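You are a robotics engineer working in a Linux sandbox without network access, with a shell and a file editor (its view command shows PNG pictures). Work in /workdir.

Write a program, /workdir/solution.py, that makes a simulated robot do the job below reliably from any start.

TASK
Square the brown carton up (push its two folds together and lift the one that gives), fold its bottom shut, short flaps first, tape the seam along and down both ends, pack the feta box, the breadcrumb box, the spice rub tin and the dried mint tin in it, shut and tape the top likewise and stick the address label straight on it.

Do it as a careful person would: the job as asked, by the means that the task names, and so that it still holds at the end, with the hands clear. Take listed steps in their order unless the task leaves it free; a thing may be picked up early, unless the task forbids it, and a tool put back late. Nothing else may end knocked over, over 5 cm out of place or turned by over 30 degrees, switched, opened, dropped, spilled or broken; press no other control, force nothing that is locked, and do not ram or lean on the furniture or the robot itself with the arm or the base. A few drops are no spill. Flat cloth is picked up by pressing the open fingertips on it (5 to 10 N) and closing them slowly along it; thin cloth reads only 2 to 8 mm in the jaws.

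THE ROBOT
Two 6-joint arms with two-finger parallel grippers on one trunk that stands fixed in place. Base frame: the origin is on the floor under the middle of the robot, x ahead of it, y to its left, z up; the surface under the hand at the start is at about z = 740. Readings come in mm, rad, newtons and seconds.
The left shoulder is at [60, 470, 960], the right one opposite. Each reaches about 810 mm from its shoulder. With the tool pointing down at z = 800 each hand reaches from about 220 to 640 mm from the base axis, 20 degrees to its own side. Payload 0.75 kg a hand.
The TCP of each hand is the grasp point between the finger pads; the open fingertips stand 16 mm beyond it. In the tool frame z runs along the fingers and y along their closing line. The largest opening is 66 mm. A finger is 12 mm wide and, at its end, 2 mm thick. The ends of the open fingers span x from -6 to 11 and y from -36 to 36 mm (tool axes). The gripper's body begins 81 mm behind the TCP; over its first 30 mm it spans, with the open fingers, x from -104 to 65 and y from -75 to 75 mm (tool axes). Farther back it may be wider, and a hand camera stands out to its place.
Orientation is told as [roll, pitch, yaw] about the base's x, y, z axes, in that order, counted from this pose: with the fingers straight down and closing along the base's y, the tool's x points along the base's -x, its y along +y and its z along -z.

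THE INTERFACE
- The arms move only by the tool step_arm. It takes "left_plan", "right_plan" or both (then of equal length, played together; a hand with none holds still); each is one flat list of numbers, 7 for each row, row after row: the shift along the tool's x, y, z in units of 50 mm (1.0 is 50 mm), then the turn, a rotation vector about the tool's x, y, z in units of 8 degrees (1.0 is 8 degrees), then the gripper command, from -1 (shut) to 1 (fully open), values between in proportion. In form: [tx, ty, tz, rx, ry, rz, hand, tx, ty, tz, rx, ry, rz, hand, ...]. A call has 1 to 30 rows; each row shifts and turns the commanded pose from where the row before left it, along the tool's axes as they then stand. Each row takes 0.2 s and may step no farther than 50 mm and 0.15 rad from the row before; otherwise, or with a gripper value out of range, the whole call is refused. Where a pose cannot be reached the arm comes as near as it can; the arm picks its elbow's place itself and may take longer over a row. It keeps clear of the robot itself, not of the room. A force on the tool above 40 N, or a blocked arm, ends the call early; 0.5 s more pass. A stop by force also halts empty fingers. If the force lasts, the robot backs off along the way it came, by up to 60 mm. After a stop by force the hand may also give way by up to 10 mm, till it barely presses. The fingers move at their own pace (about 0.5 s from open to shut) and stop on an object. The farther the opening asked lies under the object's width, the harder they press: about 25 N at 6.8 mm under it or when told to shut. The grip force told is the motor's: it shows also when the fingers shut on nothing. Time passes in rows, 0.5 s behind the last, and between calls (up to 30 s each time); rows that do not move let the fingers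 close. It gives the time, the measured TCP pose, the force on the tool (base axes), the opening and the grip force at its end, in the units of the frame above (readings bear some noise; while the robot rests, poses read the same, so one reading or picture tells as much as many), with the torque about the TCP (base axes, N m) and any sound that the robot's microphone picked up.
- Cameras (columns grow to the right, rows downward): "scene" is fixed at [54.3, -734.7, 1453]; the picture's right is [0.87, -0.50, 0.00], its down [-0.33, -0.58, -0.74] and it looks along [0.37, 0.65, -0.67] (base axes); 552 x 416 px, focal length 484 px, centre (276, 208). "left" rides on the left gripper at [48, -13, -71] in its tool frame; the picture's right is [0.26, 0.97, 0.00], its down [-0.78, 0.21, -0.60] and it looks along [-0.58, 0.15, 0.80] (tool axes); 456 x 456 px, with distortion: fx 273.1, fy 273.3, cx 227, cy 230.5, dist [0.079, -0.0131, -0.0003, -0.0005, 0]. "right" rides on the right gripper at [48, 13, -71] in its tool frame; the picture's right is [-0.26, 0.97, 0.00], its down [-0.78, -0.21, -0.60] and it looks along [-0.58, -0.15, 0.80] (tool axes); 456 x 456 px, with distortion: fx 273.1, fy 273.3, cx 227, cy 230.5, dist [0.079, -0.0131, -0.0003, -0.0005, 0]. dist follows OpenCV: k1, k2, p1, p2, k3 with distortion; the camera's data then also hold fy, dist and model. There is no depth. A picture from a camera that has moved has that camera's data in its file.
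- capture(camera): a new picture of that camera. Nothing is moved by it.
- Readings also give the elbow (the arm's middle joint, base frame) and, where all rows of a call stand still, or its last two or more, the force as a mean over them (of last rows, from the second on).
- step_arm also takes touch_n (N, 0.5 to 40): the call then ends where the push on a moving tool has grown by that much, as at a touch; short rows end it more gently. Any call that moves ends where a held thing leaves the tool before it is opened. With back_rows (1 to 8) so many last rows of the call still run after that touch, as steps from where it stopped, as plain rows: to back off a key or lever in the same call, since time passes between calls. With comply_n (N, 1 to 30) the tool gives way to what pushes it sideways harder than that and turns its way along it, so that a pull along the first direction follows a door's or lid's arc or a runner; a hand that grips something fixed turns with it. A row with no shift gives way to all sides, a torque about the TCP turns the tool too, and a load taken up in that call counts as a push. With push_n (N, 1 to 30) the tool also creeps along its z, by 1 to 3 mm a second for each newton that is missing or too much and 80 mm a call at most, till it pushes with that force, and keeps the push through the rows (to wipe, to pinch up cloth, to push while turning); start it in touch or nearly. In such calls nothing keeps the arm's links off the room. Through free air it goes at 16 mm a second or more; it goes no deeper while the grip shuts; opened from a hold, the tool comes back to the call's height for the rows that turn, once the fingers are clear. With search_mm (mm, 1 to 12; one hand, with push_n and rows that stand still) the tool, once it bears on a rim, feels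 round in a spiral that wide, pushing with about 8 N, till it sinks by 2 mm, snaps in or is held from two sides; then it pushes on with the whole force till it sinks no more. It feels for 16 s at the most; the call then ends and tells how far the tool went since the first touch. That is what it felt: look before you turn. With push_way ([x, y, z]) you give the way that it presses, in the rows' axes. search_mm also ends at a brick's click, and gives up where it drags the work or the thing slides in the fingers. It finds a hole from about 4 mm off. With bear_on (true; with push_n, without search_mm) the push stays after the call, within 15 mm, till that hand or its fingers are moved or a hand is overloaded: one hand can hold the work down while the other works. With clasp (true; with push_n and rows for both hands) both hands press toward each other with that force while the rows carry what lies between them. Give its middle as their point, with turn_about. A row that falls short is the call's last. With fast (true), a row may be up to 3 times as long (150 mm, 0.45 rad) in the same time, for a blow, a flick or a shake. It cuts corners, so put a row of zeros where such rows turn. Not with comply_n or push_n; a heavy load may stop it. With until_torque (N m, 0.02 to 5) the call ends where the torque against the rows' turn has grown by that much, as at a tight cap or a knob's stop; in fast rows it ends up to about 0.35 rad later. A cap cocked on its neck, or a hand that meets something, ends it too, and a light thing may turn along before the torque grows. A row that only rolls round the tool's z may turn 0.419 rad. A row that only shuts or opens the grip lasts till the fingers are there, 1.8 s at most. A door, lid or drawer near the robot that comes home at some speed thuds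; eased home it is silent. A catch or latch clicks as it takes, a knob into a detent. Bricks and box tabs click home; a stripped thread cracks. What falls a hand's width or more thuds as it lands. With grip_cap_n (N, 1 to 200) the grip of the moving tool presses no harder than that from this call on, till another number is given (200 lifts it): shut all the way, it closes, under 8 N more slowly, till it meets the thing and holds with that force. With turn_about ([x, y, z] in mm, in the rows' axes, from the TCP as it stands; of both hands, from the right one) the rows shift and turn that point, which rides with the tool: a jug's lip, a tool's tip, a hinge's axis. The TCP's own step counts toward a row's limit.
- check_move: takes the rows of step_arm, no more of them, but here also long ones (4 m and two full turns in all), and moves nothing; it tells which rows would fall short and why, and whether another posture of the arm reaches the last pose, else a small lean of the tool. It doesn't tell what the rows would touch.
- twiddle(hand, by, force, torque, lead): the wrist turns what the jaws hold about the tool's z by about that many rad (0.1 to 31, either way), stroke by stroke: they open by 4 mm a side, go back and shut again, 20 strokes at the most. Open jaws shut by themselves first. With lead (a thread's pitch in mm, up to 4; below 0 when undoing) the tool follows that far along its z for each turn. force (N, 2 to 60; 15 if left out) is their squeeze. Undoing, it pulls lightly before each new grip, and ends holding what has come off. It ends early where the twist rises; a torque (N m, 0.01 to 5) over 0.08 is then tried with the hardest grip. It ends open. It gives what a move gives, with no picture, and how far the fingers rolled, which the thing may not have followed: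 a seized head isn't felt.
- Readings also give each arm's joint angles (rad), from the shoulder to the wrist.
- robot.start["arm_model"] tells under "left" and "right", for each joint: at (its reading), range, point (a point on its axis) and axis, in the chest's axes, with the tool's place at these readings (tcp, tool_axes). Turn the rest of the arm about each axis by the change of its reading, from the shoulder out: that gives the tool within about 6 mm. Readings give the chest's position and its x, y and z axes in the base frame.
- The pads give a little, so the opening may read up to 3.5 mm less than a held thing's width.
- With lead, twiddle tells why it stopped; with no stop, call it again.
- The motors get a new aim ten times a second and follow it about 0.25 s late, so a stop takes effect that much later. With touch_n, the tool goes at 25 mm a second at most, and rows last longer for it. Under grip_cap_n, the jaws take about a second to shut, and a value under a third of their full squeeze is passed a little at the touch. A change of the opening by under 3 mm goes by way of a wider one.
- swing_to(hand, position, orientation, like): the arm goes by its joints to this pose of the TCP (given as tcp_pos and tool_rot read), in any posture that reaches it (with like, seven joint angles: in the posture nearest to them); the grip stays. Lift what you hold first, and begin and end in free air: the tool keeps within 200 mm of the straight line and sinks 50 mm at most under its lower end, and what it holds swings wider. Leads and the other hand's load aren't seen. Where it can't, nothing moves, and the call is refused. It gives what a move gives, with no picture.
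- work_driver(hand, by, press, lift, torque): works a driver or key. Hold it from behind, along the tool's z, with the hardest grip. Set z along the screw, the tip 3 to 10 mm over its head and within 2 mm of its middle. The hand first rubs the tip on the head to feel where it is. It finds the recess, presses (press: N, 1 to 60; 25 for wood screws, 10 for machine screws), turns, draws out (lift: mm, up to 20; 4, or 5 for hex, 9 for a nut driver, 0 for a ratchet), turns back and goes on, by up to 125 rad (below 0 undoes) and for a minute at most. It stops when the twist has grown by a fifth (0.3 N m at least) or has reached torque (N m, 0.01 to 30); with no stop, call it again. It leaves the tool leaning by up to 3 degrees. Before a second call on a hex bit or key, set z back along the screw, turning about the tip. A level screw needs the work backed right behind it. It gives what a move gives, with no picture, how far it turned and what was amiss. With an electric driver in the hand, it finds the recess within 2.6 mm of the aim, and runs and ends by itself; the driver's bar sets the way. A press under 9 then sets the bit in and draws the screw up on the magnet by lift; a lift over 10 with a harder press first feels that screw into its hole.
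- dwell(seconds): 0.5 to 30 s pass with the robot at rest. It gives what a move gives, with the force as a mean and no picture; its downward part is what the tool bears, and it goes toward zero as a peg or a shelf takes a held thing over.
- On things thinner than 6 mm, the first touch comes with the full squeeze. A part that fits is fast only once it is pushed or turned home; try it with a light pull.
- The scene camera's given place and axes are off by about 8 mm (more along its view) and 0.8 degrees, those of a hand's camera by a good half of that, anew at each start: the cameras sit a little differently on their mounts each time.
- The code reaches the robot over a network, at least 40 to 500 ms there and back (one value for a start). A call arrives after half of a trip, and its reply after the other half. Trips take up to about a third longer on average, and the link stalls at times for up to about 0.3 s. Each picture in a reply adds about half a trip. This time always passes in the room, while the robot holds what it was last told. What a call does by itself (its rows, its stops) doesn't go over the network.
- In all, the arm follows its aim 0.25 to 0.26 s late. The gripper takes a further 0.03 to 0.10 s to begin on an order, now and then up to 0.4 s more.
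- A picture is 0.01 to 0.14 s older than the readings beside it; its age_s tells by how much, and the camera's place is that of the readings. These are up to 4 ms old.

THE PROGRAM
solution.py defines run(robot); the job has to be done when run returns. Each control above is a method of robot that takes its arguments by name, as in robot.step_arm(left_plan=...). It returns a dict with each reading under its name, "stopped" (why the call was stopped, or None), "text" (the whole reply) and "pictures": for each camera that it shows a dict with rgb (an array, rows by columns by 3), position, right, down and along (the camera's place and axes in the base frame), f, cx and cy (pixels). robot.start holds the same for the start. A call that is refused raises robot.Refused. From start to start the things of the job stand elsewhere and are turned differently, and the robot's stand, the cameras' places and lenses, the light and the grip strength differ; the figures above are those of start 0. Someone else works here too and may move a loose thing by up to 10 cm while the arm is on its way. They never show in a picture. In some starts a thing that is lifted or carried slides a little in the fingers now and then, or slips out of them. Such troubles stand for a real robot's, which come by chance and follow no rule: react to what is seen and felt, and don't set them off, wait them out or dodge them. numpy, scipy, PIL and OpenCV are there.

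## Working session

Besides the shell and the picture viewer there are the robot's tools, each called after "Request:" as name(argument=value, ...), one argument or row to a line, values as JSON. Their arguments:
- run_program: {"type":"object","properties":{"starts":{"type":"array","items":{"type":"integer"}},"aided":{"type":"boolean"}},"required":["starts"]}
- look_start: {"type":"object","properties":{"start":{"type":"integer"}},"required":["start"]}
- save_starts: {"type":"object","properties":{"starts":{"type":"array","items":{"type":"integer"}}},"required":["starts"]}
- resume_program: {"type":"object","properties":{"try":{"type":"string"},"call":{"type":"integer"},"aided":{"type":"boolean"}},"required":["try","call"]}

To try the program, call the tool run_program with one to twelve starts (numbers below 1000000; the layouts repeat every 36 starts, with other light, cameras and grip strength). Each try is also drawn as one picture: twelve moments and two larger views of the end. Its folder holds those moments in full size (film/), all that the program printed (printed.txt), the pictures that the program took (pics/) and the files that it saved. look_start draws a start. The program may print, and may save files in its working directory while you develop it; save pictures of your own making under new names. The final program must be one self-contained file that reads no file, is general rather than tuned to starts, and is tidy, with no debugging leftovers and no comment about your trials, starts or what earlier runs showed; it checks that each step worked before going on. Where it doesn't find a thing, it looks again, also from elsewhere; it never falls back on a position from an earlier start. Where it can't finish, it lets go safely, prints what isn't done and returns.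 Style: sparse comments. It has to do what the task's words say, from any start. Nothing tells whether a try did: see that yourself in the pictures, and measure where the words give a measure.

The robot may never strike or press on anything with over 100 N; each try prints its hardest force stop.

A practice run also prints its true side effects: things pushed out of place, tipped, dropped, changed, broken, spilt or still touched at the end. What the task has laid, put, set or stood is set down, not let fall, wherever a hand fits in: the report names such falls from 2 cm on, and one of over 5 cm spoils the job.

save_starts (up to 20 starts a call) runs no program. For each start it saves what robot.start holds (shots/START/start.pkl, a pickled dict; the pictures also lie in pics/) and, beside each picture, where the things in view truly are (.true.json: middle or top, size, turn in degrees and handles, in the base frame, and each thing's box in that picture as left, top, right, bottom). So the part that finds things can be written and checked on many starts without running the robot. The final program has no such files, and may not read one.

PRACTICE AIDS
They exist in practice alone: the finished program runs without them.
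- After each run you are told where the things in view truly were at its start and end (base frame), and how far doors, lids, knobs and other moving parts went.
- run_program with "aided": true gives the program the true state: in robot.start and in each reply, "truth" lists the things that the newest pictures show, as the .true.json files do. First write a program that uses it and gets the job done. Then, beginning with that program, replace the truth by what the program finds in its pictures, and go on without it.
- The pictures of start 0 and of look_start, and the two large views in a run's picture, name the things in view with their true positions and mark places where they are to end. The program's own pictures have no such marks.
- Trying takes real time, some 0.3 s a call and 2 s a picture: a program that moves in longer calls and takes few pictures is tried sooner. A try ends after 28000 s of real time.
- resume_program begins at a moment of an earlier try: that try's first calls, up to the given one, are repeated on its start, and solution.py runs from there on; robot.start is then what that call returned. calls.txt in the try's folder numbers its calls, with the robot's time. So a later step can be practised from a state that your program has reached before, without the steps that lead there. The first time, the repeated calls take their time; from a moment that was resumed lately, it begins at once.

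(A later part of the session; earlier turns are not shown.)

```bash
cd /workdir && grep -l "left the tool\|has slipped\|slipped" runs/0[5-7]*/notes.txt runs/0[5-7]*/printed.txt 2>/dev/null | head -80 | tr '\n' ' '; echo; grep -h "STOP" runs/0[6-7]*/printed.txt | cut -c1-150 | grep -i "left the" | head -60; cat src/things.py
```

```text
runs/065_start26/notes.txt runs/068_start92/notes.txt runs/069_start130/notes.txt runs/069_start142/notes.txt runs/070_start142/notes.txt runs/070_start147/notes.txt runs/070_start168/notes.txt runs/070_start171/notes.txt runs/073_start194/notes.txt runs/074_start197/notes.txt runs/074_start207/notes.txt runs/075_start220/notes.txt runs/075_start229/notes.txt runs/075_start233/notes.txt runs/057_start25/printed.txt runs/065_start26/printed.txt runs/068_start92/printed.txt runs/069_start130/printed.txt runs/069_start142/printed.txt runs/070_start142/printed.txt runs/070_start147/printed.txt runs/070_start168/printed.txt runs/070_start171/printed.txt runs/073_start194/printed.txt runs/074_start197/printed.txt runs/074_start207/printed.txt runs/075_start220/printed.txt runs/075_start229/printed.txt runs/075_start233/printed.txt 
class Thing:
    """Something on the table. Its pose is x, y and the heading of its length; e and n are its level axes."""
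    sure, period, height, half = 0.5, 360, 30.0, 50.0

    def __init__(self, name, pose):
        self.name, self.moved = name, 0.0
        self.place(pose)

    def place(self, pose):
        self.pose = A(pose, float)
        self.centre, self.turn = A([pose[0], pose[1], TABLE]), float(pose[2])
        self.e, self.n, self.axes = heading(self.turn), heading(self.turn + 90), rot(EZ, self.turn)

    def at(self, x, y, z):
        return self.centre + self.axes @ A([x, y, z])

    def solids(self, *spans):
        return [box.moved(self.at(0, 0, 0), self.axes) for box in spans]

    def sight(self, views, reach):
        """Takes the pose from the views if they show the thing within reach."""
        pose, score = self.find(views, reach)
        if score > self.sure:
            turn = wrap(pose[2] - self.turn, self.period)
            self.moved = math.dist(pose[:2], self.pose[:2]) + abs(math.radians(turn)) * self.half
            self.place([pose[0], pose[1], self.turn + turn])
        return score > self.sure


SQUARE = 91


class Sleeve(Thing):
    """The carton before it stands up. x runs from the left fold to the right one, from its middle when flat."""
    sure, half = 0.17, 150.0

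    def __init__(self, pose, angle=0.0):
        super().__init__('carton', pose)
        self.angle = angle

    @property
    def height(self):
        return 10 + 160 * math.sin(math.radians(self.angle))

    def boxes(self):
        shift = 160 * math.cos(math.radians(self.angle))
        return self.solids(span((min(-198, shift - 198), max(40, shift + 38)), (-131, 131), (0, self.height)))

    def find(self, views, reach):
        if reach > 200:
            return fit_edges(views, sleeve_lines(self.angle), self.pose, (150, reach, 180))
        return fit_edges(views, sleeve_lines(self.angle), self.pose, (reach, reach, 8 + reach / 9))

    def gauge(self, views):
        """Finds how far the walls stand up, and where; returns how well that fits."""
        fits = {a: Sleeve(self.pose, a).find(views, 240 if len(views) > 3 and not a else 150) for a in (0, 18, 40, 64, SQUARE)}
        rough = max(fits, key=lambda a: fits[a][1])
        angles = [a for a in range(rough - 12, rough + 13, 6) if a in (0, SQUARE) or 12 <= a <= 70]
        fits = {a: Sleeve(fits[rough][0], a).find(views, 36) for a in angles}
        angle = max(fits, key=lambda a: fits[a][1])
        if fits[angle][1] > self.sure:
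            self.angle = angle
            self.place(fits[angle][0])
        return fits[angle][1]


RIM = {'bottom': 177.5, 'top': 100.5}
LID = 8.0
SPREAD = -52.0


class Carton(Thing):
    """x runs along the seam to the right, y across it, z up from the creases of the upper short flaps."""
    sure, period, half = 0.19, 180, 120.0

    def __init__(self, pose, side, short=0.0, long=0.0):
        super().__init__('carton', pose)
        self.side, self.height, self.home, self.short, self.long = side, RIM[side], self.pose, [short] * 2, [long] * 2

    def at(self, x, y, z):
        return super().at(x, y, z + self.height)

    def block(self, above):
        return self.solids(span((-119, 119), (-84, 84), (-self.height, above)))

    def walls(self):
        walls = self.solids(*[span((-118, 118), (80 * k, 84 * k), (-self.height, 4)) for k in (-1, 1)],
                            *[span((115 * k, 119 * k), (-80, 80), (-self.height, 0)) for k in (-1, 1)])
        flap = span((-2, 2), (-80, 80), (0, 81))
        return walls + [flap.moved(self.at(117 * k, 0, 0), self.axes @ rot(EY, -k * a)) for k, a in zip((-1, 1), self.short)]

    def long_flaps(self):
        flap = span((-117, 117), (-2, 2), (0, 81))
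        return [flap.moved(self.at(0, 82 * k, 4), self.axes @ rot(EX, k * a)) for k, a in zip((-1, 1), self.long)]

    def boxes(self):
        return self.walls() + self.long_flaps()

    def find(self, views, reach):
        return fit_edges(views, carton_lines(TABLE + self.height, self.short, self.long), self.pose, (reach, reach, 8 + reach / 9))

    def flap_angle(self, views, long, sign):
        """90 if the flap doesn't stand out."""
        shut = (self.long if long else self.short)[sign > 0] > 75
        angles = np.arange((30 if shut else -90) if long else -30, 61, 3)
        *scores, flat = [edge_score(views, flap_lines(TABLE + self.height, long, sign, a), self.pose[None], 3)[0] for a in (*angles, 87)]
        least = max(0.26 if shut else 0.1 if long else 0.22, 0 if long else flat + 0.06)
        return float(angles[np.argmax(scores)]) if max(scores) > least else 90.0

    def gauge(self, views):
        """Finds how the flaps stand, and the carton; returns how well that fits."""
        pose, score = self.find(views, 120)
        for short, long in ((0, 0), (0, SPREAD), (90, 0), (90, SPREAD), (90, 52), (90, 90)) if score < 0.24 else ():
            pose, score = max((pose, score), Carton(self.pose, self.side, short, long).find(views, 120), key=lambda fit: fit[1])
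        if score > self.sure:
            self.place(pose)
            self.short, self.long = ([self.flap_angle(views, long, sign) for sign in (-1, 1)] for long in (False, True))
        return score


class Item(Thing):
    """One of the goods; floor is the level that it stands on."""

    def __init__(self, name, colour, size):
        super().__init__(name, (400, 130, 0))
        self.colour, self.flat, self.size, self.floor = colour, size, A(size, float), BOARD
        self.round, self.grip = size[0] == size[1], (0, 0)
        self.period, self.half = 180, 0.0 if self.round else size[0] / 2

    @property
    def foot(self):
        return self.centre + EZ * (self.floor - TABLE)

    def boxes(self):
        return [Box(self.foot + EZ * self.size[2] / 2, self.axes, self.size)]

    def find(self, views, reach):
        a, b, height = self.size
        shape = [prism((-a / 2, a / 2), (-b / 2, b / 2), (self.floor, self.floor + height), self.round)]
        turns = [self.turn] if self.round else [self.turn, self.turn + 60, self.turn - 60]
        guesses = [(x, y, turn) for x, y in patches(views, self.colour, self.floor + 0.7 * height, self.pose, reach) for turn in turns]

        def fit(views):
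            return fit_colour(views, self.colour, shape, [self.pose] + guesses, 0 if self.round else 12)

        pose, score = fit(views)
        if score > self.sure + 0.1 or len(views) < 3:
            return pose, score
        return fit(sorted(views, key=lambda view: -fit([view])[1])[:2])  # the carton may hide it in the others

    def gauge(self, views):
        """Finds the item, which may have come to rest on another one or on its end; returns how well that fits."""
        fits = []
        for size, rise in [(self.flat, 0), (self.flat, 20), (self.flat, 39)] + [(self.flat[::-1], -4)] * (not self.round):
            self.size, self.floor = A(size, float), BOARD + rise
            pose, score = self.find(views, 200)
            fits.append((score - 0.05 * bool(fits), self.size, self.floor, pose))
        score, self.size, self.floor, pose = max(fits, key=lambda fit: fit[0])
        if score > self.sure:
            self.place(pose)
        return score

    def shows_in(self, view):
        """Whether some of its top shows where it should."""
        points = [self.foot + self.axes @ (self.size * (x, y, 1)) for x in np.linspace(-0.4, 0.4, 9) for y in np.linspace(-0.3, 0.3, 5)]
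        return (view.sample(1.0 * tint(view, self.colour), points) > 0).mean() > 0.12

    def headings(self):
        return [self.turn + k for k in (range(0, 360, 30) if self.round else (0, 180))]

    def hold(self, foot, toward, grip, height=0.0, force=0.0):
        """The hand's stop for the item at foot; grip is its lean and how far ahead of the middle it holds."""
        return Stop(foot + EZ * (self.flat[2] - 2 + height) + heading(toward) * grip[1], lean(grip[0], heading(toward)), None, -EZ * force)

    def way(self, foot, toward, grip, height=90):
        return [self.hold(foot, toward, grip, z)._replace(grip=1.0) for z in (height, 0)]


BOARD = 748.0
GOODS = [('feta box', 'blue', (85, 52, 36)), ('breadcrumb box', 'yellow', (90, 50, 40)),
         ('spice rub tin', 'red', (54, 54, 38)), ('dried mint tin', 'green', (50, 50, 42))]
ROLLER = A([141.0, -47.5, 0.0])
GUN_HOLD = A([-42.0, -16.5, -7.0])
GUN_GRIP = tool_axes([math.sin(math.radians(40)), 0, -math.cos(math.radians(40))], y=-EY)
GUN_PLAY = 0.002
GUN_SHAPE = [span((-18, 89), (-43, 63), (-29, 29)), span((-153, -18), (-28, -5), (-17, 17)), span((89, 153), (-60, -5), (-29, 29))]
GUN_RED = [prism((-153, -24), (-26.7, -6.3), (751, 787)), prism((-2, 73), (-27.5, 47.5), (795, 796), True)]


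class Gun(Thing):
    """x runs from the handle to the roller, z through the roll; hold and grip are the hand's pose on it."""
    sure, half = 0.62, 100.0

    def __init__(self, pose=(450, -540, 0)):
        super().__init__('tape gun', pose)
        self.hold, self.grip, self.home = GUN_HOLD, GUN_GRIP, None

    def at(self, x, y, z):
        return super().at(x, y, z + 29)

    def boxes(self):
        return self.solids(*GUN_SHAPE)

    def find(self, views, reach):
        hubs = patches(views, 'red', 797, self.pose, reach + 40)
        guesses = [(*(hub - rot(EZ, turn)[:2, :2] @ (35.5, 10)), turn) for hub in hubs for turn in range(-180, 180, 20)]
        return fit_colour(views, 'red', GUN_RED, [self.pose] + guesses, 6)

    def over(self, height, force=0.0):
        return Stop(self.at(*self.hold) + EZ * height, self.axes @ self.grip, None, -EZ * force)

    def skewed(self, angle):
        """The gun turned about the place where it is held."""
        gun = Gun((*(self.at(*self.hold) - rot(EZ, self.turn + angle) @ self.hold)[:2], self.turn + angle))
        gun.hold, gun.grip = self.hold, self.grip
        return gun

    def correct(self, shift, droop):
        """Takes in that the roller lies so far along z, and that the nose has sunk by the angle."""
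        back = rot(EY, -droop)
        self.hold, self.grip = ROLLER + back @ (self.hold - ROLLER - EZ * shift), back @ self.grip

    def load(self, arm):
        points = np.vstack([box.edges(25) for box in GUN_SHAPE])
        arm.take(self, 0.45, *[(p - self.hold) @ self.grip for p in (10 * EX, points, ROLLER)])

    def on(self, box, x, z, tilt, along=0.0, up=0.0):
        """The roller at x, z over the lid, the handle tilted ahead, pushing along the run and up."""
        ahead, g = -box.e, math.radians(tilt)
        down, side = -EZ * math.cos(g) - ahead * math.sin(g), np.cross(EZ, ahead)
        axes, push = np.column_stack([down, np.cross(side, down), side]), ahead * along + EZ * up
        twist = GUN_PLAY * np.cross(ROLLER - self.hold, push @ axes)[2]
        return Stop(box.at(x, 0, LID + z) + axes @ (self.hold - ROLLER), axes @ rot(EZ, twist) @ self.grip, None, push)

    def run(self, box, *points):
        return [self.on(box, *point) for point in points]


class Label(Thing):
    """It lies on its feeder, with the end that points to the robot standing out."""
    period = 180

    def __init__(self, pose=(590, 80, 0), height=75.0):
        super().__init__('address label', pose)
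        self.height = height

    def boxes(self):
        return self.solids(span((-33, 85), (-60, 60), (0, 75)))

    def find(self, views, reach):
        level = TABLE + self.height
        guesses = [(x, y, self.turn + k) for x, y in patches(views, 'white', level, self.pose, reach) for k in (0, 60, -60)]
        return fit_colour(views, 'white', [prism((-57, 57), (-38, 38), (level,))], guesses)


def leaflet_boxes(views):
    """The leaflet that leans behind the work, if it shows."""
    strip = [[A([(x, k * (210 + more), TABLE + 1.39 * max(x, 0)) for x in (-more, 70) for k in (-1, 1)]) for more in (0, 16)]]
    pose, score = fit_colour(views, 'white', strip, [(x, y, 0) for x in (630, 680, 730) for y in (-150, -270, -390)], 6)
    sheet = span((0, 10), (-215, 215), (0, 330))
    return [sheet.moved(A([*pose[:2], TABLE]), rot(EZ, pose[2]) @ rot(EY, 36))] if score > 0.3 else []


def table_edge(views):
    """The x at which the wood begins."""
    xs, ys = np.arange(180, 350, 2.0), np.arange(-480, 240, 8.0)
    points = np.dstack([*np.meshgrid(xs, ys), np.full((len(ys), len(xs)), TABLE)])
    rise = seen = 0
    for view in views:
        hue, sat, val = cv2.split(cv2.cvtColor(view.rgb, cv2.COLOR_RGB2HSV))
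        wood = view.sample(1.0 + ((hue > 8) & (hue < 24) & (sat > 85) & (val > 90)), points)
        shown = np.minimum(wood[:, 6:], wood[:, :-6]) > 0.5
        rise, seen = rise + ((wood[:, 6:] - wood[:, :-6]) * shown).sum(0), seen + shown.sum(0)
    score = np.convolve(rise / (seen + 40), np.ones(5) / 5, 'same')
    return xs[3 + score.argmax()] if score.max() > 0.15 else xs[-1]


def lookouts(rig, thing):
    """Takes the free hands to one place after another from which they see the thing."""
    near, far = sorted(rig.arms.values(), key=lambda arm: math.dist(shoulder(arm.hand), thing.centre))
    looks = [(near, 0, 0, 0), (far, 0, 0, 0), (near, 50, 0, 0), (near, -50, 0, 0),
             (near, 0, 0, 150), (near, 0, 0, -150), (near, 0, 120, 0), (far, 25, -100, 0)]
    for arm, swing, x, y in looks:
        target = thing.centre + A([x, y, thing.height])
        toward = bearing(target - shoulder(arm.hand)) + swing
        options = [(k, toward + h, 0) for k in (12, 20, 4, 27, 34, 41, 48, -4) for h in (0, 20, -20)]
        if arm.load is None:
            with contextlib.suppress(NoRoom):
                point_camera(rig, arm, target, min(440, 260 + 1.4 * thing.half), options)
                yield arm


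def locate(rig, thing, views=(), reach=120.0):
    """Finds the thing in the views, or else in more of them from elsewhere."""
    views, more = list(views), lookouts(rig, thing)
    while not (views and thing.sight(views, reach)):
        arm = next(more, None)
        if arm is None:
            raise Failed(f'the {thing.name} is not in sight')
        views.append(rig.look(arm))
        reach += 25 * (len(views) > 2)
    rig.world[thing.name] = thing.boxes()


def inspect(rig, *states):
    """Looks at a thing from two sides at least; returns the one of these states that it is in, and the views."""
    name, views, more = states[0].name, [], lookouts(rig, states[0])
    rig.world[name] = states[0].boxes()
    for arms in itertools.chain([set(itertools.islice(more, 2))], ([arm] for arm in more)):
        views += [rig.look(arm) for arm in rig.arms.values() if arm in arms]
        scores = [state.gauge(views) for state in states]
        best = states[np.argmax(scores)]
        if len(views) > 1 and max(scores) > best.sure and best.sight(views, 12):
            rig.world[name] = best.boxes()
            return best, views
    raise Failed(f'the {name} is not in sight')


def confirm(rig, thing, arm, slack):
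    """A last look before the hand closes in; where that has misled before, the look from afar counts."""
    pose = thing.pose
    if thing.sight([rig.look(arm)], 130) and thing.moved < slack:
        rig.world[thing.name] = thing.boxes()
    elif any(math.dist(pose[:2], place) < 15 for place in rig.misleading):
        thing.place(pose)
    else:
        rig.world[thing.name] = thing.boxes()
        back_off(rig)
        locate(rig, thing)
        if math.dist(pose[:2], thing.pose[:2]) < 10 and abs(wrap(pose[2] - thing.turn, thing.period)) < 10:
            rig.misleading.append(pose[:2])
        raise Failed(f'the {thing.name} does not show where it was')


def survey(rig):
    """Finds the carton, the goods, the tape gun and the label."""
    views = calibrate(rig)
    sleeve, goods, gun, label = Sleeve((440, -250, -90)), [Item(*data) for data in GOODS], Gun(), Label()
    for target, toward in (((640, -300), 15), ((440, -300), 25), ((440, -560), -10)):
        options = [(k, toward + h, 0) for k in (0, 10, 20) for h in (0, 20, -20)]
        point_camera(rig, rig.right, A([*target, TABLE]), 370, options, 0.335)
        views.append(rig.look(rig.right))
    rig.edge, rig.world['leaflet'] = table_edge(views), leaflet_boxes(views)
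    for thing, reach in [(item, 280) for item in goods] + [(label, 220), (gun, 260), (sleeve, 240)]:
        locate(rig, thing, views, reach)
    middle = np.mean([item.centre for item in goods], 0)
    rig.world['board'] = [span((-112, 112), (-112, 112), (0, 8)).moved(middle, goods[0].axes)]
    return sleeve, goods, gun, label
```

```bash
cd /workdir && for d in runs/0[5-7]*; do grep -H -i "left the tool\|has slipped\|slipped" $d/notes.txt 2>/dev/null | cut -c1-190; done; ls -d runs/06[3-9]* runs/07* | wc -l; cat src/rig.py
```

```text
runs/065_start26/notes.txt:Trouble: stopped in row 3 (left hand): the held thing left the tool; the commanded pose is now the measured one
runs/068_start92/notes.txt:Trouble: stopped in row 10 (right hand): the held thing left the tool; the commanded pose is now the measured one
runs/069_start130/notes.txt:Trouble: stopped in row 4 (left hand): the held thing left the tool; the commanded pose is now the measured one
runs/069_start142/notes.txt:Trouble: stopped in row 8 (left hand): the held thing left the tool; the commanded pose is now the measured one
runs/070_start142/notes.txt:Trouble: stopped in row 4 (left hand): the held thing left the tool; the commanded pose is now the measured one
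runs/070_start142/notes.txt:Trouble: stopped in row 8 (right hand): the held thing left the tool; the commanded pose is now the measured one
runs/070_start147/notes.txt:Trouble: stopped in row 2 (right hand): the held thing left the tool; the commanded pose is now the measured one
runs/070_start168/notes.txt:Trouble: stopped in row 4 (right hand): the held thing left the tool; the commanded pose is now the measured one
runs/070_start171/notes.txt:Trouble: stopped in row 3 (right hand): the held thing left the tool; the commanded pose is now the measured one
runs/073_start194/notes.txt:Trouble: stopped in row 4 (right hand): the held thing left the tool; the commanded pose is now the measured one
runs/074_start197/notes.txt:Trouble: stopped in row 15 (right hand): the held thing left the tool; the commanded pose is now the measured one
runs/074_start207/notes.txt:Trouble: stopped in row 4 (left hand): the held thing left the tool; the commanded pose is now the measured one
runs/075_start220/notes.txt:Trouble: stopped in row 4 (left hand): the held thing left the tool; the commanded pose is now the measured one
runs/075_start229/notes.txt:Trouble: stopped in row 4 (left hand): the held thing left the tool; the commanded pose is now the measured one
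runs/075_start233/notes.txt:Trouble: stopped in row 5 (right hand): the held thing left the tool; the commanded pose is now the measured one
93
class Failed(Exception):
    pass


class NoRoom(Failed):
    pass


class Refused(Failed):
    pass


class Stopped(Failed):
    """A move ended early: by force, by a blocked arm, or because the load left the hand."""


# Degrees a joint trails its aim: per N m of weight, for friction, for friction per N m, and per N m of push.
SAG = A([0, 0.193, 0.064, 0.575, 0.047, 0])
DRAG = A([0.15, 0.49, 0.108, 0.066, 0.197, 0.18])
DRAG_LOAD = A([0, 0.082, 0.077, 0.267, 0.2, 0])
YIELD = A([0.36, 0.25, 0.22, 0.58, 0.6, 0])
ROW_TURN = math.radians(8)
SLACK = np.zeros(3)
PARKED = np.radians([15, -8, 92, 0, 96, 15])
DECK = span((-300, 176), (-600, 600), (0, 831))
Load = collections.namedtuple('Load', 'thing mass centre')
Stop = collections.namedtuple('Stop', 'p R grip push', defaults=(None, SLACK))


def at(point, R, grip=None, push=SLACK, tip=TIP):
    """The stop that has the fingertips at the point, pushing with so many newtons."""
    return Stop(A(point, float) - R @ tip, R, grip, push)


def interpolate(last, groups, speed, turn):
    """Even steps through groups of stops that are reached together."""
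    for group in groups:
        group = [b if b.grip is not None else b._replace(grip=a.grip) for a, b in zip(last, (Stop(*g) for g in group))]
        steps = [(b.p - a.p, rotvec(a.R.T @ b.R), b.push - a.push) for a, b in zip(last, group)]
        need = max(max(np.linalg.norm(d) / speed, math.degrees(np.linalg.norm(v)) / turn, np.linalg.norm(f) / 5) for d, v, f in steps)
        n = max(1, math.ceil(need - 1e-3))
        for t in np.arange(1, n + 1) / n:
            yield [Stop(a.p + d * t, a.R @ from_rotvec(v * t), b.grip, a.push + f * t) for a, b, (d, v, f) in zip(last, group, steps)]
        last = group


def told_pose(reply, hand):
    return A(reply[hand + '_tcp_pos'], float), Rot.from_euler('xyz', reply[hand + '_tool_rot']).as_matrix() @ DOWN


class Arm:
    """Joint angles here are true ones: the readings plus the calibrated offsets."""

    def __init__(self, hand, reply):
        self.hand = hand
        self.offset, self.mount, self.stand = np.zeros(6), np.zeros(6), np.zeros(3)
        self.way, self.trim = np.zeros(6), np.zeros(6)
        self.grip, self.push = 1.0, SLACK
        self.unload()
        self.read(reply)
        self.halt(reply)

    def halt(self, reply):
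        self.aim, self.goal, self.push, self.synced = told_pose(reply, self.hand), self.q, SLACK, False

    def take(self, thing, mass, centre, points, tip=TIP):
        """Notes what the hand holds, in the tool's axes; tip is the point that it pushes with."""
        self.load, self.held, self.tip = Load(thing, mass, centre), points, tip

    def unload(self):
        self.load, self.held, self.tip = None, np.zeros((0, 3)), TIP

    @property
    def lost(self):
        return bool(self.load and self.load.mass and self.opening < 12)

    def read(self, reply):
        self.reading = np.delete(A(reply[self.hand + '_joint angles'], float), 2)
        self.force = A(reply[self.hand + '_contact_force'], float)
        self.opening = reply[self.hand + '_opening']

    @property
    def q(self):
        return self.reading + self.offset

    def place(self, q):
        p, R = chain(self.hand, q)[:2]
        return p + self.stand, R

    @property
    def pose(self):
        return self.place(self.q)

    @property
    def target(self):
        return self.place(self.goal)

    @property
    def miss(self):
        return self.pose[0] - self.target[0]

    def solve(self, p, R, near=None):
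        near = self.goal if near is None else near
        qs = [q for q in postures(self.hand, p - self.stand, R) if slack(q - self.offset) > 0]
        return min(qs, key=lambda q: np.abs(q - near).sum()) if qs else None

    def lead(self, q):
        p, R, P, axes = chain(self.hand, q)
        masses = [((P[1] + P[2]) / 2, 0.8, 2), ((P[2] + P[3]) / 2, 0.9, 3), (P[3] + R[:, 2] * 80, 0.9, 6)]
        if self.load:
            masses.append((p + R @ self.load.centre, self.load.mass, 6))
        g = np.zeros(6)
        for c, m, n in masses:
            r = c - P[:n]
            g[:n] += 0.00981 * m * (r[:, 1] * axes[:n, 0] - r[:, 0] * axes[:n, 1])
        push = np.cross(axes, p + R @ self.tip - P) @ self.push / 1000
        return np.radians(SAG * g + YIELD * push + self.way * (DRAG + DRAG_LOAD * np.abs(g)))

    def row(self, q, grip, push):
        step = q - self.goal
        self.way = np.clip(self.way + step / 0.001, -1, 1)
        self.trim *= np.exp(-np.abs(step).max() / 0.5)
        self.goal, self.grip, self.push = q, grip, push
        p, R = chain(self.hand, q - self.offset + self.lead(q) + self.trim)[:2]
        p0, R0 = self.aim
        shift, turn = R0.T @ (p - p0), rotvec(R0.T @ R)
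        k = min(1.0, 49.0 / (np.linalg.norm(shift) + 1e-9), 0.147 / (np.linalg.norm(turn) + 1e-9))
        self.aim = p0 + R0 @ shift * k, R0 @ from_rotvec(turn * k)
        return [*(shift * k / 50), *(turn * k / ROW_TURN), grip]

    def wait(self, rows=1):
        return [(self.goal, self.grip, self.push)] * rows

    def here(self):
        return Stop(*self.target, self.grip, self.push)

    def line(self, stops, speed=25.0, turn=6.0):
        """Rows (joints, grip, push) through the stops, at mm and degrees a row."""
        return self.rows([stop for stop, in interpolate([self.here()], [[s] for s in stops], speed, turn)])

    def rows(self, stops):
        q, rows = self.goal, []
        for stop in stops:
            q, last = self.solve(stop.p, stop.R, q), q
            if q is None or np.abs(q - last).max() > 0.7:
                raise Failed(f'the {self.hand} arm cannot reach {np.round(stop.p)}')
            rows.append((q, stop.grip, stop.push))
        return rows

    def ease(self, q):
        """Degrees to spare before a joint's stop, a stretched elbow or a straight wrist."""
        return math.degrees(min(slack(q - self.offset), q[2] - 0.4, abs(q[4]) - 0.08))

    def follow(self, stops):
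        """An easy way through the stops, if it can be in the present posture; as its ease and its joint sets."""
        first = Stop(*stops[0])
        path = [first] + [s for s, in interpolate([first], [[s] for s in stops[1:]], 35, 12)]
        best = -99.0, None
        for q in sorted(postures(self.hand, first.p - self.stand, first.R), key=lambda q: np.abs(q - self.goal).sum()):
            qs = [q]
            for stop in path:
                q = self.solve(stop.p, stop.R, q)
                if q is None or np.abs(q - qs[-1]).max() > 0.9:
                    break
                qs.append(q)
            else:
                ease = min(map(self.ease, qs[1:]))
                if best[0] < min(ease, 10.5):
                    best = ease, [(q, stop.grip) for q, stop in zip(qs[1:], path)]
        return best

    def swing(self, stations, speed=36.0, grip=None):
        """Rows that go by the joints through the given postures."""
        q, rows = self.goal, []
        for q1 in stations:
            poses = [chain(self.hand, q + (q1 - q) * t)[:2] for t in np.linspace(0, 1, 7)]
            need = max(max(np.linalg.norm(a[0] - b[0]) / speed, np.linalg.norm(rotvec(a[1].T @ b[1])) / (speed / 290))
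                       for a, b in zip(poses, poses[1:]))
            n = max(1, math.ceil(max(6 * need, np.abs(q1 - q).max() / 0.16)))
            rows += [(q + (q1 - q) * t, self.grip if grip is None else grip, SLACK) for t in np.arange(1, n + 1) / n]
            q = q1
        return rows

    def camera(self, shot):
        """True place and axes of the hand camera for a shot (joint readings, told place, told axes)."""
        reading, place, axes = shot
        p0, R0 = chain(self.hand, reading)[:2]
        p, R = self.place(reading + self.offset)
        return p + R @ (R0.T @ (place - p0) + self.mount[:3]), R @ from_rotvec(self.mount[3:]) @ R0.T @ axes


class Rig:
    def __init__(self, robot):
        self.robot = robot
        self.left, self.right = Arm('left', robot.start), Arm('right', robot.start)
        self.arms = {'left': self.left, 'right': self.right}
        self.reply = robot.start
        self.world, self.edge, self.heard, self.misleading = {}, None, [], []

    def call(self, name, **args):
        try:
            reply = getattr(self.robot, name)(**args)
        except self.robot.Refused as why:
            self.halt()
            raise Refused(f'the robot refused: {why}') from None
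        self.heard += str(reply.get('heard', '')).replace(',', ' ').split()
        if 'left_tcp_pos' in reply:
            self.reply = reply
            for arm in self.arms.values():
                arm.read(reply)
        stopped = reply.get('stopped') or next((f'{key}: {reply[key]}' for key in reply if 'out of reach' in key), None)
        if stopped:
            self.halt()
            raise Stopped(stopped)
        return reply

    def halt(self):
        for arm in self.arms.values():
            arm.halt(self.reply)

    def play(self, plans, rest=0):
        """Runs {arm: rows} together."""
        n = max(len(rows) for rows in plans.values()) + rest
        for start in range(0, n, 30):
            args = {}
            for arm, rows in plans.items():
                part = [rows[min(i, len(rows) - 1)] for i in range(start, min(start + 30, n))]
                args[arm.hand + '_plan'] = [float(x) for row in part for x in arm.row(*row)]
            self.call('step_arm', **args)
            if any(arm.lost for arm in plans):
                raise Stopped('the load has left the hand')

    def swing_to(self, arm, q):
        """A move through free air that also fixes where the robot's aim lies."""
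        arm.way, arm.trim, arm.goal, arm.push, arm.synced = np.sign(q - arm.goal), np.zeros(6), q, SLACK, True
        told = q - arm.offset + arm.lead(q)
        arm.aim = p, R = chain(arm.hand, told)[:2]
        self.call('swing_to', hand=arm.hand, position=p.tolist(), like=np.insert(told, 2, 0).tolist(),
                  orientation=Rot.from_matrix(R @ DOWN).as_euler('xyz').tolist())

    def go(self, arm, *points, speed=25.0, turn=6.0, rest=0):
        self.play({arm: arm.line(points, speed, turn)}, rest)

    def both(self, pairs, speed=25.0, turn=6.0, rest=0):
        """Takes the hands together through pairs of stops (left, right)."""
        left, right = zip(*interpolate([self.left.here(), self.right.here()], pairs, speed, turn))
        self.play({self.left: self.left.rows(left), self.right: self.right.rows(right)}, rest)

    def obstacles(self, *but):
        return [box for name, parts in self.world.items() if name not in but for box in parts]

    def rooms(self, arm, way, but):
        """The clearances along a way of (joints, grip) from the table, the things and the robot itself."""
        other = self.right if arm is self.left else self.left
        boxes = self.obstacles(*but)
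        if 'arm' not in but:
            boxes += arm_shape(other, other.goal, other.grip)[0]
        for q, grip, *_ in way:
            points = arm_shape(arm, q, arm.grip if grip is None else grip)[1]
            room = min(clearance(points, boxes), 1e3 if 'table' in but else points[:, 2].min() - TABLE)
            if clearance(points, [DECK]) < 45:
                room = min(room, clearance(arm_shape(arm, q - arm.offset, 1.0)[1], [DECK]))
            yield room

    def room(self, arm, way, but=()):
        return min(self.rooms(arm, way, but))

    def rate(self, arm, stops, but, floor=-99.0):
        """The lesser of ease and room along the stops, and the posture to begin in."""
        ease, way = arm.follow(stops)
        return (min(ease, self.room(arm, way, but)), way[0][0]) if way and ease > floor else (-99.0, None)

    def choose(self, arm, options, but=('carton', 'table', 'arm'), enough=12.0):
        """The first of the {option: stops} with ease and room to spare, else the best; and its first posture."""
        best = -99.0, None, None
        for option, stops in options.items():
            score, q = self.rate(arm, stops, but, best[0])
            if score > best[0]:
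                best = score, option, q
            if best[0] >= enough:
                break
        if best[0] < -6:
            raise NoRoom(f'the {arm.hand} arm finds no room to work')
        return best[1:]

    def routes(self, arm, q):
        """Lists of postures that lead to q, the plainest first."""
        def raised(q, by):
            p, R = arm.place(q)
            inward = unit((shoulder(arm.hand) - p) * [1, 1, 0])
            ups = (arm.solve(p + EZ * by + inward * k, R, q) for k in (0, 40, 90))
            return [up for up in ups if by and up is not None and np.abs(up - q).max() < 1.2][:1]

        for a, b, parked in ((0, 0, 0), (0, 90, 0), (90, 0, 0), (90, 90, 0), (180, 180, 0), (0, 0, 1), (120, 120, 1)):
            yield raised(arm.goal, a) + [PARKED] * parked + raised(q, b) + [q]
        dice = np.random.default_rng(0)
        for k in range(70):
            via = arm.goal + (q - arm.goal) * dice.random(6) + dice.normal([0, -0.35, 0, 0, 0, 0], [0.1, 0.2, 0.25, 0.2, 0.3, 0.2])
            yield raised(arm.goal, 60 * (k % 3)) + [np.clip(via, Q_LO + 0.15, Q_HI - 0.15)] + raised(q, 70 * (k % 2)) + [q]

    def travel(self, arm, q, grip=None, speed=36.0, but=(), rest=0):
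        """Goes to a posture by the joints, over whatever is in the way."""
        grip = arm.grip if grip is None else grip
        if np.abs(q - arm.goal).max() < 1e-4 and grip == arm.grip:
            return
        for skip in (0, 3):
            with contextlib.suppress(Refused):
                return self.run_route(arm, self.free_route(arm, q, grip, speed, but, skip), rest)
        self.run_route(arm, self.free_route(arm, q, grip, speed, but, 5), rest)

    def free_route(self, arm, q, grip, speed, but, skip):
        """The rows of the first route that keeps clear, after so many plain ones."""
        first, last = self.rooms(arm, [(arm.goal, grip), (q, grip)], but)
        least, best = 21.0, None
        for route in itertools.islice(self.routes(arm, q), skip, None):
            rows, lack = arm.swing(route, speed, grip), 0.0
            for i, room in enumerate(self.rooms(arm, rows, but)):
                lack = max(lack, min(25, first + speed / 6 * i, last + speed / 6 * (len(rows) - 1 - i)) - 3 - room)
                if lack >= least:
                    break
            else:
                least, best = lack, rows
            if least <= 0:
                break
        if not best:
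            raise NoRoom(f'the {arm.hand} arm finds no free way')
        return best

    def run_route(self, arm, route, rest):
        """swing_to bridges the parts in which the wrist is straight."""
        q, grip, _ = route[-1]
        bent = [abs(row[0][4] - arm.offset[4]) > 0.14 for row in route]
        for by_rows, part in itertools.groupby(zip(route, bent, [True] + bent), lambda entry: entry[1] and entry[2]):
            rows, arm.grip = [entry[0] for entry in part], grip
            if by_rows:
                self.play({arm: rows}, rest)
            else:
                self.swing_to(arm, rows[-1][0])
        if not arm.synced or np.abs(arm.q - q).max() > 0.3 or np.linalg.norm(arm.miss) > 20:
            self.swing_to(arm, q)

    def settle(self, *arms, tolerance=1.2):
        """Trims the aim until the free hands stand where they should."""
        for _ in range(3):
            off = [a for a in arms if np.linalg.norm(a.miss) > tolerance]
            if not off:
                return
            for arm in off:
                miss = arm.goal - arm.q
                back = (miss * arm.way < 0) & (np.abs(miss) > 0.0015)
                arm.trim += np.where(back, 0.3, 1.0) * miss
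                arm.way = np.where(back, np.sign(miss), arm.way)
            self.play({arm: arm.wait() for arm in off})

    def fingers(self, arm, opening, rest=1):
        self.play({arm: [(arm.goal, grip_for(opening), arm.push)]}, rest)

    def look(self, arm):
        view = View(self.call('capture', camera=arm.hand)['pictures'][arm.hand])
        view.arm, view.shot = arm, (arm.reading, view.p, view.R)
        view.p, view.R = arm.camera(view.shot)
        return view


def grip_for(opening):
    return float(np.clip(opening / 33.0 - 1, -1, 1))


def camera_frame(hand):
    s = SIDE[hand]
    right = unit([-0.26 * s, 0.97, 0])
    along = A([-0.58, -0.15 * s, 0.80])
    along = unit(along - right * (along @ right))
    return A([48.0, 13.0 * s, -71.0]), np.column_stack([right, np.cross(along, right), along])


def withdraw(rig, arm, shift):
    p, R = arm.target
    rig.go(arm, Stop(p + unit(shift) * 10, R), Stop(p + shift, R), speed=15)


def back_off(rig):
    """Takes the empty hands away from whatever they are near."""
    for arm in rig.arms.values():
        if arm.lost:
            thing = arm.load.thing
            thing.place([*(thing.centre + arm.pose[0])[:2] / 2, thing.turn])
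            arm.unload()
            arm.grip = 1.0
        for back, up in ((35, 70), (15, 45), (30, 10)):
            if arm.load is None and rig.room(arm, [(arm.q, arm.grip)], ['arm']) < 30:
                with contextlib.suppress(Failed):
                    withdraw(rig, arm, EZ * up - arm.target[1][:, 2] * back)
                    break


@contextlib.contextmanager
def recovering(rig):
    try:
        yield
    except Failed as trouble:
        print(f'Trouble: {trouble}')
        back_off(rig)
```

```bash
cd /workdir && for r in 057_start25 068_start92 070_start142 070_start147 070_start168 070_start171 073_start194 074_start197 075_start233; do echo == $r; grep -i "STOP" runs/$r/printed.txt | cut -c1-140 | head -3;  python3 lg.py $r 0 900 2>/dev/null | awk '/\] (0|1) *(thud|snap|rip|,| )*$/ && /run_route|start_tap|draw_tap|cross_ed|aim_gun|lay_gun|tear_off|take_gun/' | cut -c1-150 | head -2; done; cat src/see.py | sed -n 1,200p
```

```text
== 057_start25
441 STOP stopped in row 7 (right hand): the held thing left the tool; the commanded pose is now the measured one
<run_path>.Stopped: stopped in row 7 (right hand): the held thing left the tool; the commanded pose is now the measured one
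== 068_start92
464 STOP ['aim_gun']
Trouble: stopped in row 10 (right hand): the held thing left the tool; the commanded pose is now the measured one
464 aim_gun 30 t=944 | [ 350 -173  847] e[0 0 0] F[-1  1  5] 66 | [ 470 -701  854] e[0 0 0] F[ 2 -1  2] 0 
== 070_start142
257 STOP ['pick_up']
Trouble: stopped in row 4 (left hand): the held thing left the tool; the commanded pose is now the measured one
295 STOP ['set_down']
== 070_start147
278 STOP ['set_down']
Trouble: stopped in row 2 (right hand): the held thing left the tool; the commanded pose is now the measured one
== 070_start168
306 STOP ['pick_up']
Trouble: stopped in row 4 (right hand): the held thing left the tool; the commanded pose is now the measured one
== 070_start171
267 STOP ['set_down']
Trouble: stopped in row 3 (right hand): the held thing left the tool; the commanded pose is now the measured one
== 073_start194
315 STOP ['pick_up']
Trouble: stopped in row 4 (right hand): the held thing left the tool; the commanded pose is now the measured one
== 074_start197
167 STOP ['run_route']
Trouble: stopped in row 15 (right hand): the held thing left the tool; the commanded pose is now the measured one
55 run_route 30 t=111 | [462 -57 799] e[-1 -2  1] F[-5  6  2] 0 | [ 462 -370  796] e[-2 -1  1] F[-8 -3  1] 0 
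114 run_route 13 t=234 | [319 -87 975] e[-1  1 -2] F[ 1 -1  3] 0 | [ 517 -312  977] e[ 2 -2  1] F[2 0 4] 0 
== 075_start233
217 STOP ['start_tape']
Trouble: stopped in row 5 (right hand): the held thing left the tool; the commanded pose is now the measured one
51 run_route 30 t=116 | [460 -59 801] e[-1 -2  3] F[-4  6  2] 0 | [ 456 -373  796] e[-1 -2  1] F[-8 -2  2] 0 
110 run_route 13 t=255 | [320 -87 976] e[-1 -1 -1] F[ 0 -1  3] 0 | [ 515 -312  976] e[ 1 -2 -0] F[2 0 3] 0 
def point_camera(rig, arm, target, distance, options, slant=0.24):
    """Gets the target into the picture, clear of the fingers, from the first good (lean, heading, roll)."""
    sight = camera_frame(arm.hand)[0] + unit([-slant, -0.25 * slant * SIDE[arm.hand], 0.96]) * distance
    poses = {(k, h, roll): lean(k, heading(h), roll) for k, h, roll in options}
    ways = {option: [Stop(target - R @ sight, R, 1.0)] * 2 for option, R in poses.items()}
    rig.travel(arm, rig.choose(arm, ways, (), enough=12)[1], 1.0, speed=42, rest=1)


def placed_at(points, poses):
    """The points, turned and shifted by each of the poses (x, y, degrees)."""
    poses = np.asarray(poses, float)
    poses = poses.reshape(poses.shape[:-1] + (1,) * (points.ndim - 1) + (3,))
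    c, s = np.cos(np.radians(poses[..., 2])), np.sin(np.radians(poses[..., 2]))
    x, y, z = np.moveaxis(points, -1, 0)
    return np.stack(np.broadcast_arrays(poses[..., 0] + c * x - s * y, poses[..., 1] + s * x + c * y, z), -1)


def pose_grid(pose, reach, step):
    lines = [c + np.arange(-(r // s), r // s + 1) * s for c, r, s in zip(pose, reach, step)]
    return np.stack(np.meshgrid(*lines), -1).reshape(-1, 3)


def climb(score, pose, step, rounds):
    """The best pose nearby and its score, by ever smaller steps."""
    step = A(step, float)
    for _ in range(rounds):
        for _ in range(12):
            poses = np.vstack([pose, pose_grid(pose, step, step + (step == 0))])
            scores = score(poses)
            pose = poses[scores.argmax()]
            if scores.argmax() == 0:
                break
        step /= 2
    return pose, scores.max()


@functools.lru_cache(24)
def edge_maps(view, spread):
    """How much more than its surroundings each pixel looks like an edge (up to 126), for eight directions."""
    light = np.log(cv2.GaussianBlur(view.rgb.astype(np.float32), (0, 0), 0.9) + 12)
    gx, gy = cv2.Sobel(light, -1, 1, 0) / 8, cv2.Sobel(light, -1, 0, 1) / 8
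    steps = [np.linalg.norm(gy * math.cos(a) - gx * math.sin(a), axis=2) for a in np.arange(8) * math.pi / 8]
    free = cv2.erode(finger_mask(view), np.ones((9 + spread,) * 2), borderValue=0) > 0
    maps = []
    for across, along in zip(steps, steps[4:] + steps[:4]):
        edge = np.maximum(across - 0.7 * along, 0)
        edge = cv2.dilate(edge / (edge + 0.035), np.ones((spread, spread)))
        maps.append((np.floor(63 * (edge - cv2.blur(edge, (25 + 2 * spread,) * 2))).astype(np.int8) * 2 + 1) * free)
    return A(maps)


def edge_score(views, lines, poses, spread=1, gap=9.0):
    """How well the lines (pairs of points) lie on edges in the pictures, for each pose."""
    pieces = [np.linspace(a, b, 2 + int(np.linalg.norm(b - a) / gap)) for a, b in lines]
    first = np.concatenate([np.arange(len(p)) < len(p) - 1 for p in pieces]).nonzero()[0]
    P, total, seen = placed_at(np.vstack(pieces), poses), 0.0, 0.0
    for view in views:
        uv = view.project(P)
        (du, dv), (u, v) = np.moveaxis(uv[:, first + 1] - uv[:, first], -1, 0), np.moveaxis(uv[:, first + 1] + uv[:, first], -1, 0) / 2
        way = np.round(np.arctan2(dv, du) * 8 / math.pi) % 8
        found = map_coordinates(edge_maps(view, spread), [way, v, u], float, order=int(spread == 1)) / 126
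        total, seen = total + found.sum(1), seen + (found != 0).sum(1)
    return total / np.maximum(seen, len(first) * min(0.8 * len(views), 1 + 0.3 * len(views)))


def fit_edges(views, lines, guess, reach):
    """The pose within reach of the guess at which the lines fit best, and its score."""
    size = max(4, round(max(reach[:2]) / 16))
    poses, seeds = pose_grid(guess, reach, (size, size, size / 2)), [guess]
    coarse = np.concatenate([edge_score(views, lines, part, size | 1, 22) for part in np.array_split(poses, 1 + len(poses) // 1000)])
    coarse[(poses == guess).all(1)] = -1
    for _ in range(6):
        seeds.append(poses[coarse.argmax()])
        coarse[(np.abs(poses - seeds[-1]) <= A([2, 2, 1]) * size).all(1)] = -1
    seeds = [climb(lambda p: edge_score(views, lines, p, 3), seed, (3, 3, 1.5), 1)[0] for seed in seeds]
    fits = [climb(lambda p: edge_score(views, lines, p), seed, (1.5, 1.5, 0.8), 3) for seed in seeds]
    return max(fits, key=lambda fit: fit[1] - 0.03 * math.dist(fit[0][:2], guess[:2]) / max(150, *reach[:2]))


def sleeve_lines(angle):
    """The edges that show while the lying carton's walls stand at the angle."""
    rise = 160 * A([math.cos(math.radians(angle)), 0, math.sin(math.radians(angle))])
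    left, foot = A([-196, 0, TABLE + 6]), A([36, 0, TABLE + 6])
    top, right = left + rise + 2 * EZ, foot + rise + EZ
    rims = [(left, top), (top, right)] + [(foot, right)] * (angle > 20)
    lines = [[a + unit(b - a) * 4 + 130.5 * k * EY, b - unit(b - a) * 4 + 130.5 * k * EY] for a, b in rims for k in (-1, 1)]
    lines += [[p - 48 * EY, p + 48 * EY] for p in [left, right] + [top] * (angle > 20) + [foot - 5 * EZ] * (angle > 60)]
    slots = [left + 3 * EX, right - 3 * EX, top + 4 * EX, top - unit(rise) * 2]
    return A(lines + [[p + 55 * k * EY, p + 126 * k * EY] for p in slots for k in (-1, 1)])


def flap_lines(level, long, sign, angle):
    half, hinge, z = (112, 81, level + 4) if long else (76, 116, level)
    root, tip = [A([sign * (hinge - r * math.sin(math.radians(angle))), 0, z + r * math.cos(math.radians(angle))]) for r in (12, 80)]
    lines = A([[tip - half * EY, tip + half * EY]] + [[root + k * half * EY, tip + k * half * EY] for k in (-1, 1)])
    return lines[..., [1, 0, 2]] if long else lines


def carton_lines(z, short, long):
    """The edges of the standing carton that show from above: its rim at level z, its flaps at these angles."""
    lines = [[(118 * i, 83 * j, z - 90), (118 * i, 83 * j, z - 4)] for i in (-1, 1) for j in (-1, 1)]
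    for sign, a, b in zip((-1, 1), short, long):
        lines += list(flap_lines(z, False, sign, a)) if a < 75 else [[(117 * sign, -80, z + 5), (117 * sign, 80, z + 5)]]
        lines += list(flap_lines(z, True, sign, b)) if b < 75 else []
        lines += [] if -20 < b < 30 else [[(-114, 82.5 * sign, z + 6), (114, 82.5 * sign, z + 6)]]
    return A(lines)


@functools.lru_cache(64)
def tint(view, colour):
    """1 where the picture has the colour, -1 where it hasn't, 0 behind the fingers or in glare."""
    rgb = cv2.blur(view.rgb, (3, 3))
    hue, sat, val = cv2.split(cv2.cvtColor(rgb, cv2.COLOR_RGB2HSV).astype(int))
    chroma = np.ptp(rgb, axis=2)
    wood = np.median(np.r_[hue[(hue > 12) & (hue < 20) & (sat > 70) & (val > 100)], [16] * 3000])
    mask = {'blue': (hue > 98) & (hue < 140) & (chroma > 16) & ((sat > 45) | (val > 130)),
            'yellow': (hue > wood + 2) & (hue < 33) & (chroma > 55) & (sat > 90),
            'red': ((hue < 8) | (hue > 170)) & (chroma > 35) & (sat > 70),
            'green': (hue > 33) & (hue < 88) & (chroma > 14),
            'white': (val > 150) & (sat < 72)}[colour].astype(np.uint8)
    mask = cv2.morphologyEx(cv2.morphologyEx(mask, cv2.MORPH_OPEN, np.ones((3, 3))), cv2.MORPH_CLOSE, np.ones((7, 7)))
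    for patch in cv2.findContours(mask, cv2.RETR_EXTERNAL, cv2.CHAIN_APPROX_SIMPLE)[0]:
        hull = cv2.convexHull(patch)
        if colour != 'white' and cv2.contourArea(patch) > 0.6 * cv2.contourArea(hull):
            cv2.fillConvexPoly(mask, hull, 1)
    known = (cv2.erode(finger_mask(view), np.ones((5, 5))) > 0) & ((val < 240) | (sat > 90))
    return np.where(mask > 0, 1, -1 * known).astype(np.int8)


def patches(views, colour, level, near, reach):
    """Places on the level where patches of the colour lie, the largest first."""
    found = []
    for view in views:
        _, _, stats, middles = cv2.connectedComponentsWithStats((tint(view, colour) > 0).astype(np.uint8))
        for pixels, middle in zip(stats[1:, 4], middles[1:]):
            P = view.on_level(middle, level)[0]
            area = pixels * (np.linalg.norm(P - view.p) / view.f[0]) ** 2
            if 500 < area < 16000 and (np.abs(P[:2] - near[:2]) < reach).all():
                found.append((-area, *P[:2]))
    places = []
    for _, x, y in sorted(found):
        if all(math.hypot(x - a, y - b) > 22 for a, b in places):
            places.append((x, y))
    return places[:8]


def covered(view, sums, solid, poses):
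    """The sum over the solid's outline of the map whose running row sums are given."""
    uv = view.project(placed_at(solid, poses))
    ring = uv[:, cv2.convexHull(uv[0].astype(np.float32), returnPoints=False)[:, 0]]
    step, n = np.roll(ring, -1, 1) - ring, 240 // ring.shape[1]
    u, v = np.moveaxis(ring[:, :, None] + step[:, :, None] * (np.arange(n)[:, None] + 0.5) / n, -1, 0)
    return (map_coordinates(sums, [v + 1, u + 0.5], float, order=1, mode='nearest').mean(2) * step[..., 1]).sum(1)


def prism(x, y, z, round_off=False):
    """Points round a block or an upright cylinder, and round a wider one."""
    a = np.radians(np.arange(0, 360, 20))
    ring = np.column_stack([np.cos(a), np.sin(a)]) if round_off else A([(1, 1), (1, -1), (-1, -1), (-1, 1)])
    middle, half = np.mean([x, y], 1), np.ptp([x, y], axis=1) / 2
    return [A([(*p, level) for p in middle + ring * (half + more) for level in z]) for more in (0, 9)]


def fit_colour(views, colour, prisms, guesses, turn=12.0):
    """The pose at which the prisms best cover the colour and nothing else; and how well, up to 1."""
    maps = {view: [np.pad(m, 1).cumsum(1, np.float32) for m in (tint(view, colour), np.abs(tint(view, colour)))] for view in views}

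    def scorer(pose):
        terms = []
        for inner, outer in prisms:
            areas, outline = {}, placed_at(outer, pose)
            for view in views:
                if ((outline - view.p) @ view.R[:, 2]).min() > 25:
                    ring = view.project(outline).astype(np.float32)
                    whole, near = (cv2.contourArea(cv2.convexHull(points)) for points in (ring, ring.clip(-90, view.w + 90)))
                    area = max(near, 0.4 * whole)
                    known = covered(view, maps[view][1], outer, [pose])[0]
                    if known > 0.28 * area:
                        areas[view] = 0.3 * area + 0.7 * known
            terms += [(view, inner, outer, area * len(areas) * len(prisms)) for view, area in areas.items()]
        return lambda poses: sum(((2 * covered(view, maps[view][0], inner, poses) - covered(view, maps[view][0], outer, poses)) / share
                                  for view, inner, outer, share in terms), np.zeros(len(poses)))

    rough = [climb(scorer(guess), guess, (8, 8, turn), 2)[0] for guess in map(A, guesses)]
    if not rough:
        return None, 0.0
    best = max(rough, key=lambda pose: scorer(pose)([pose])[0])
    return climb(scorer(best), best, (2, 2, turn / 4), 4)
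```

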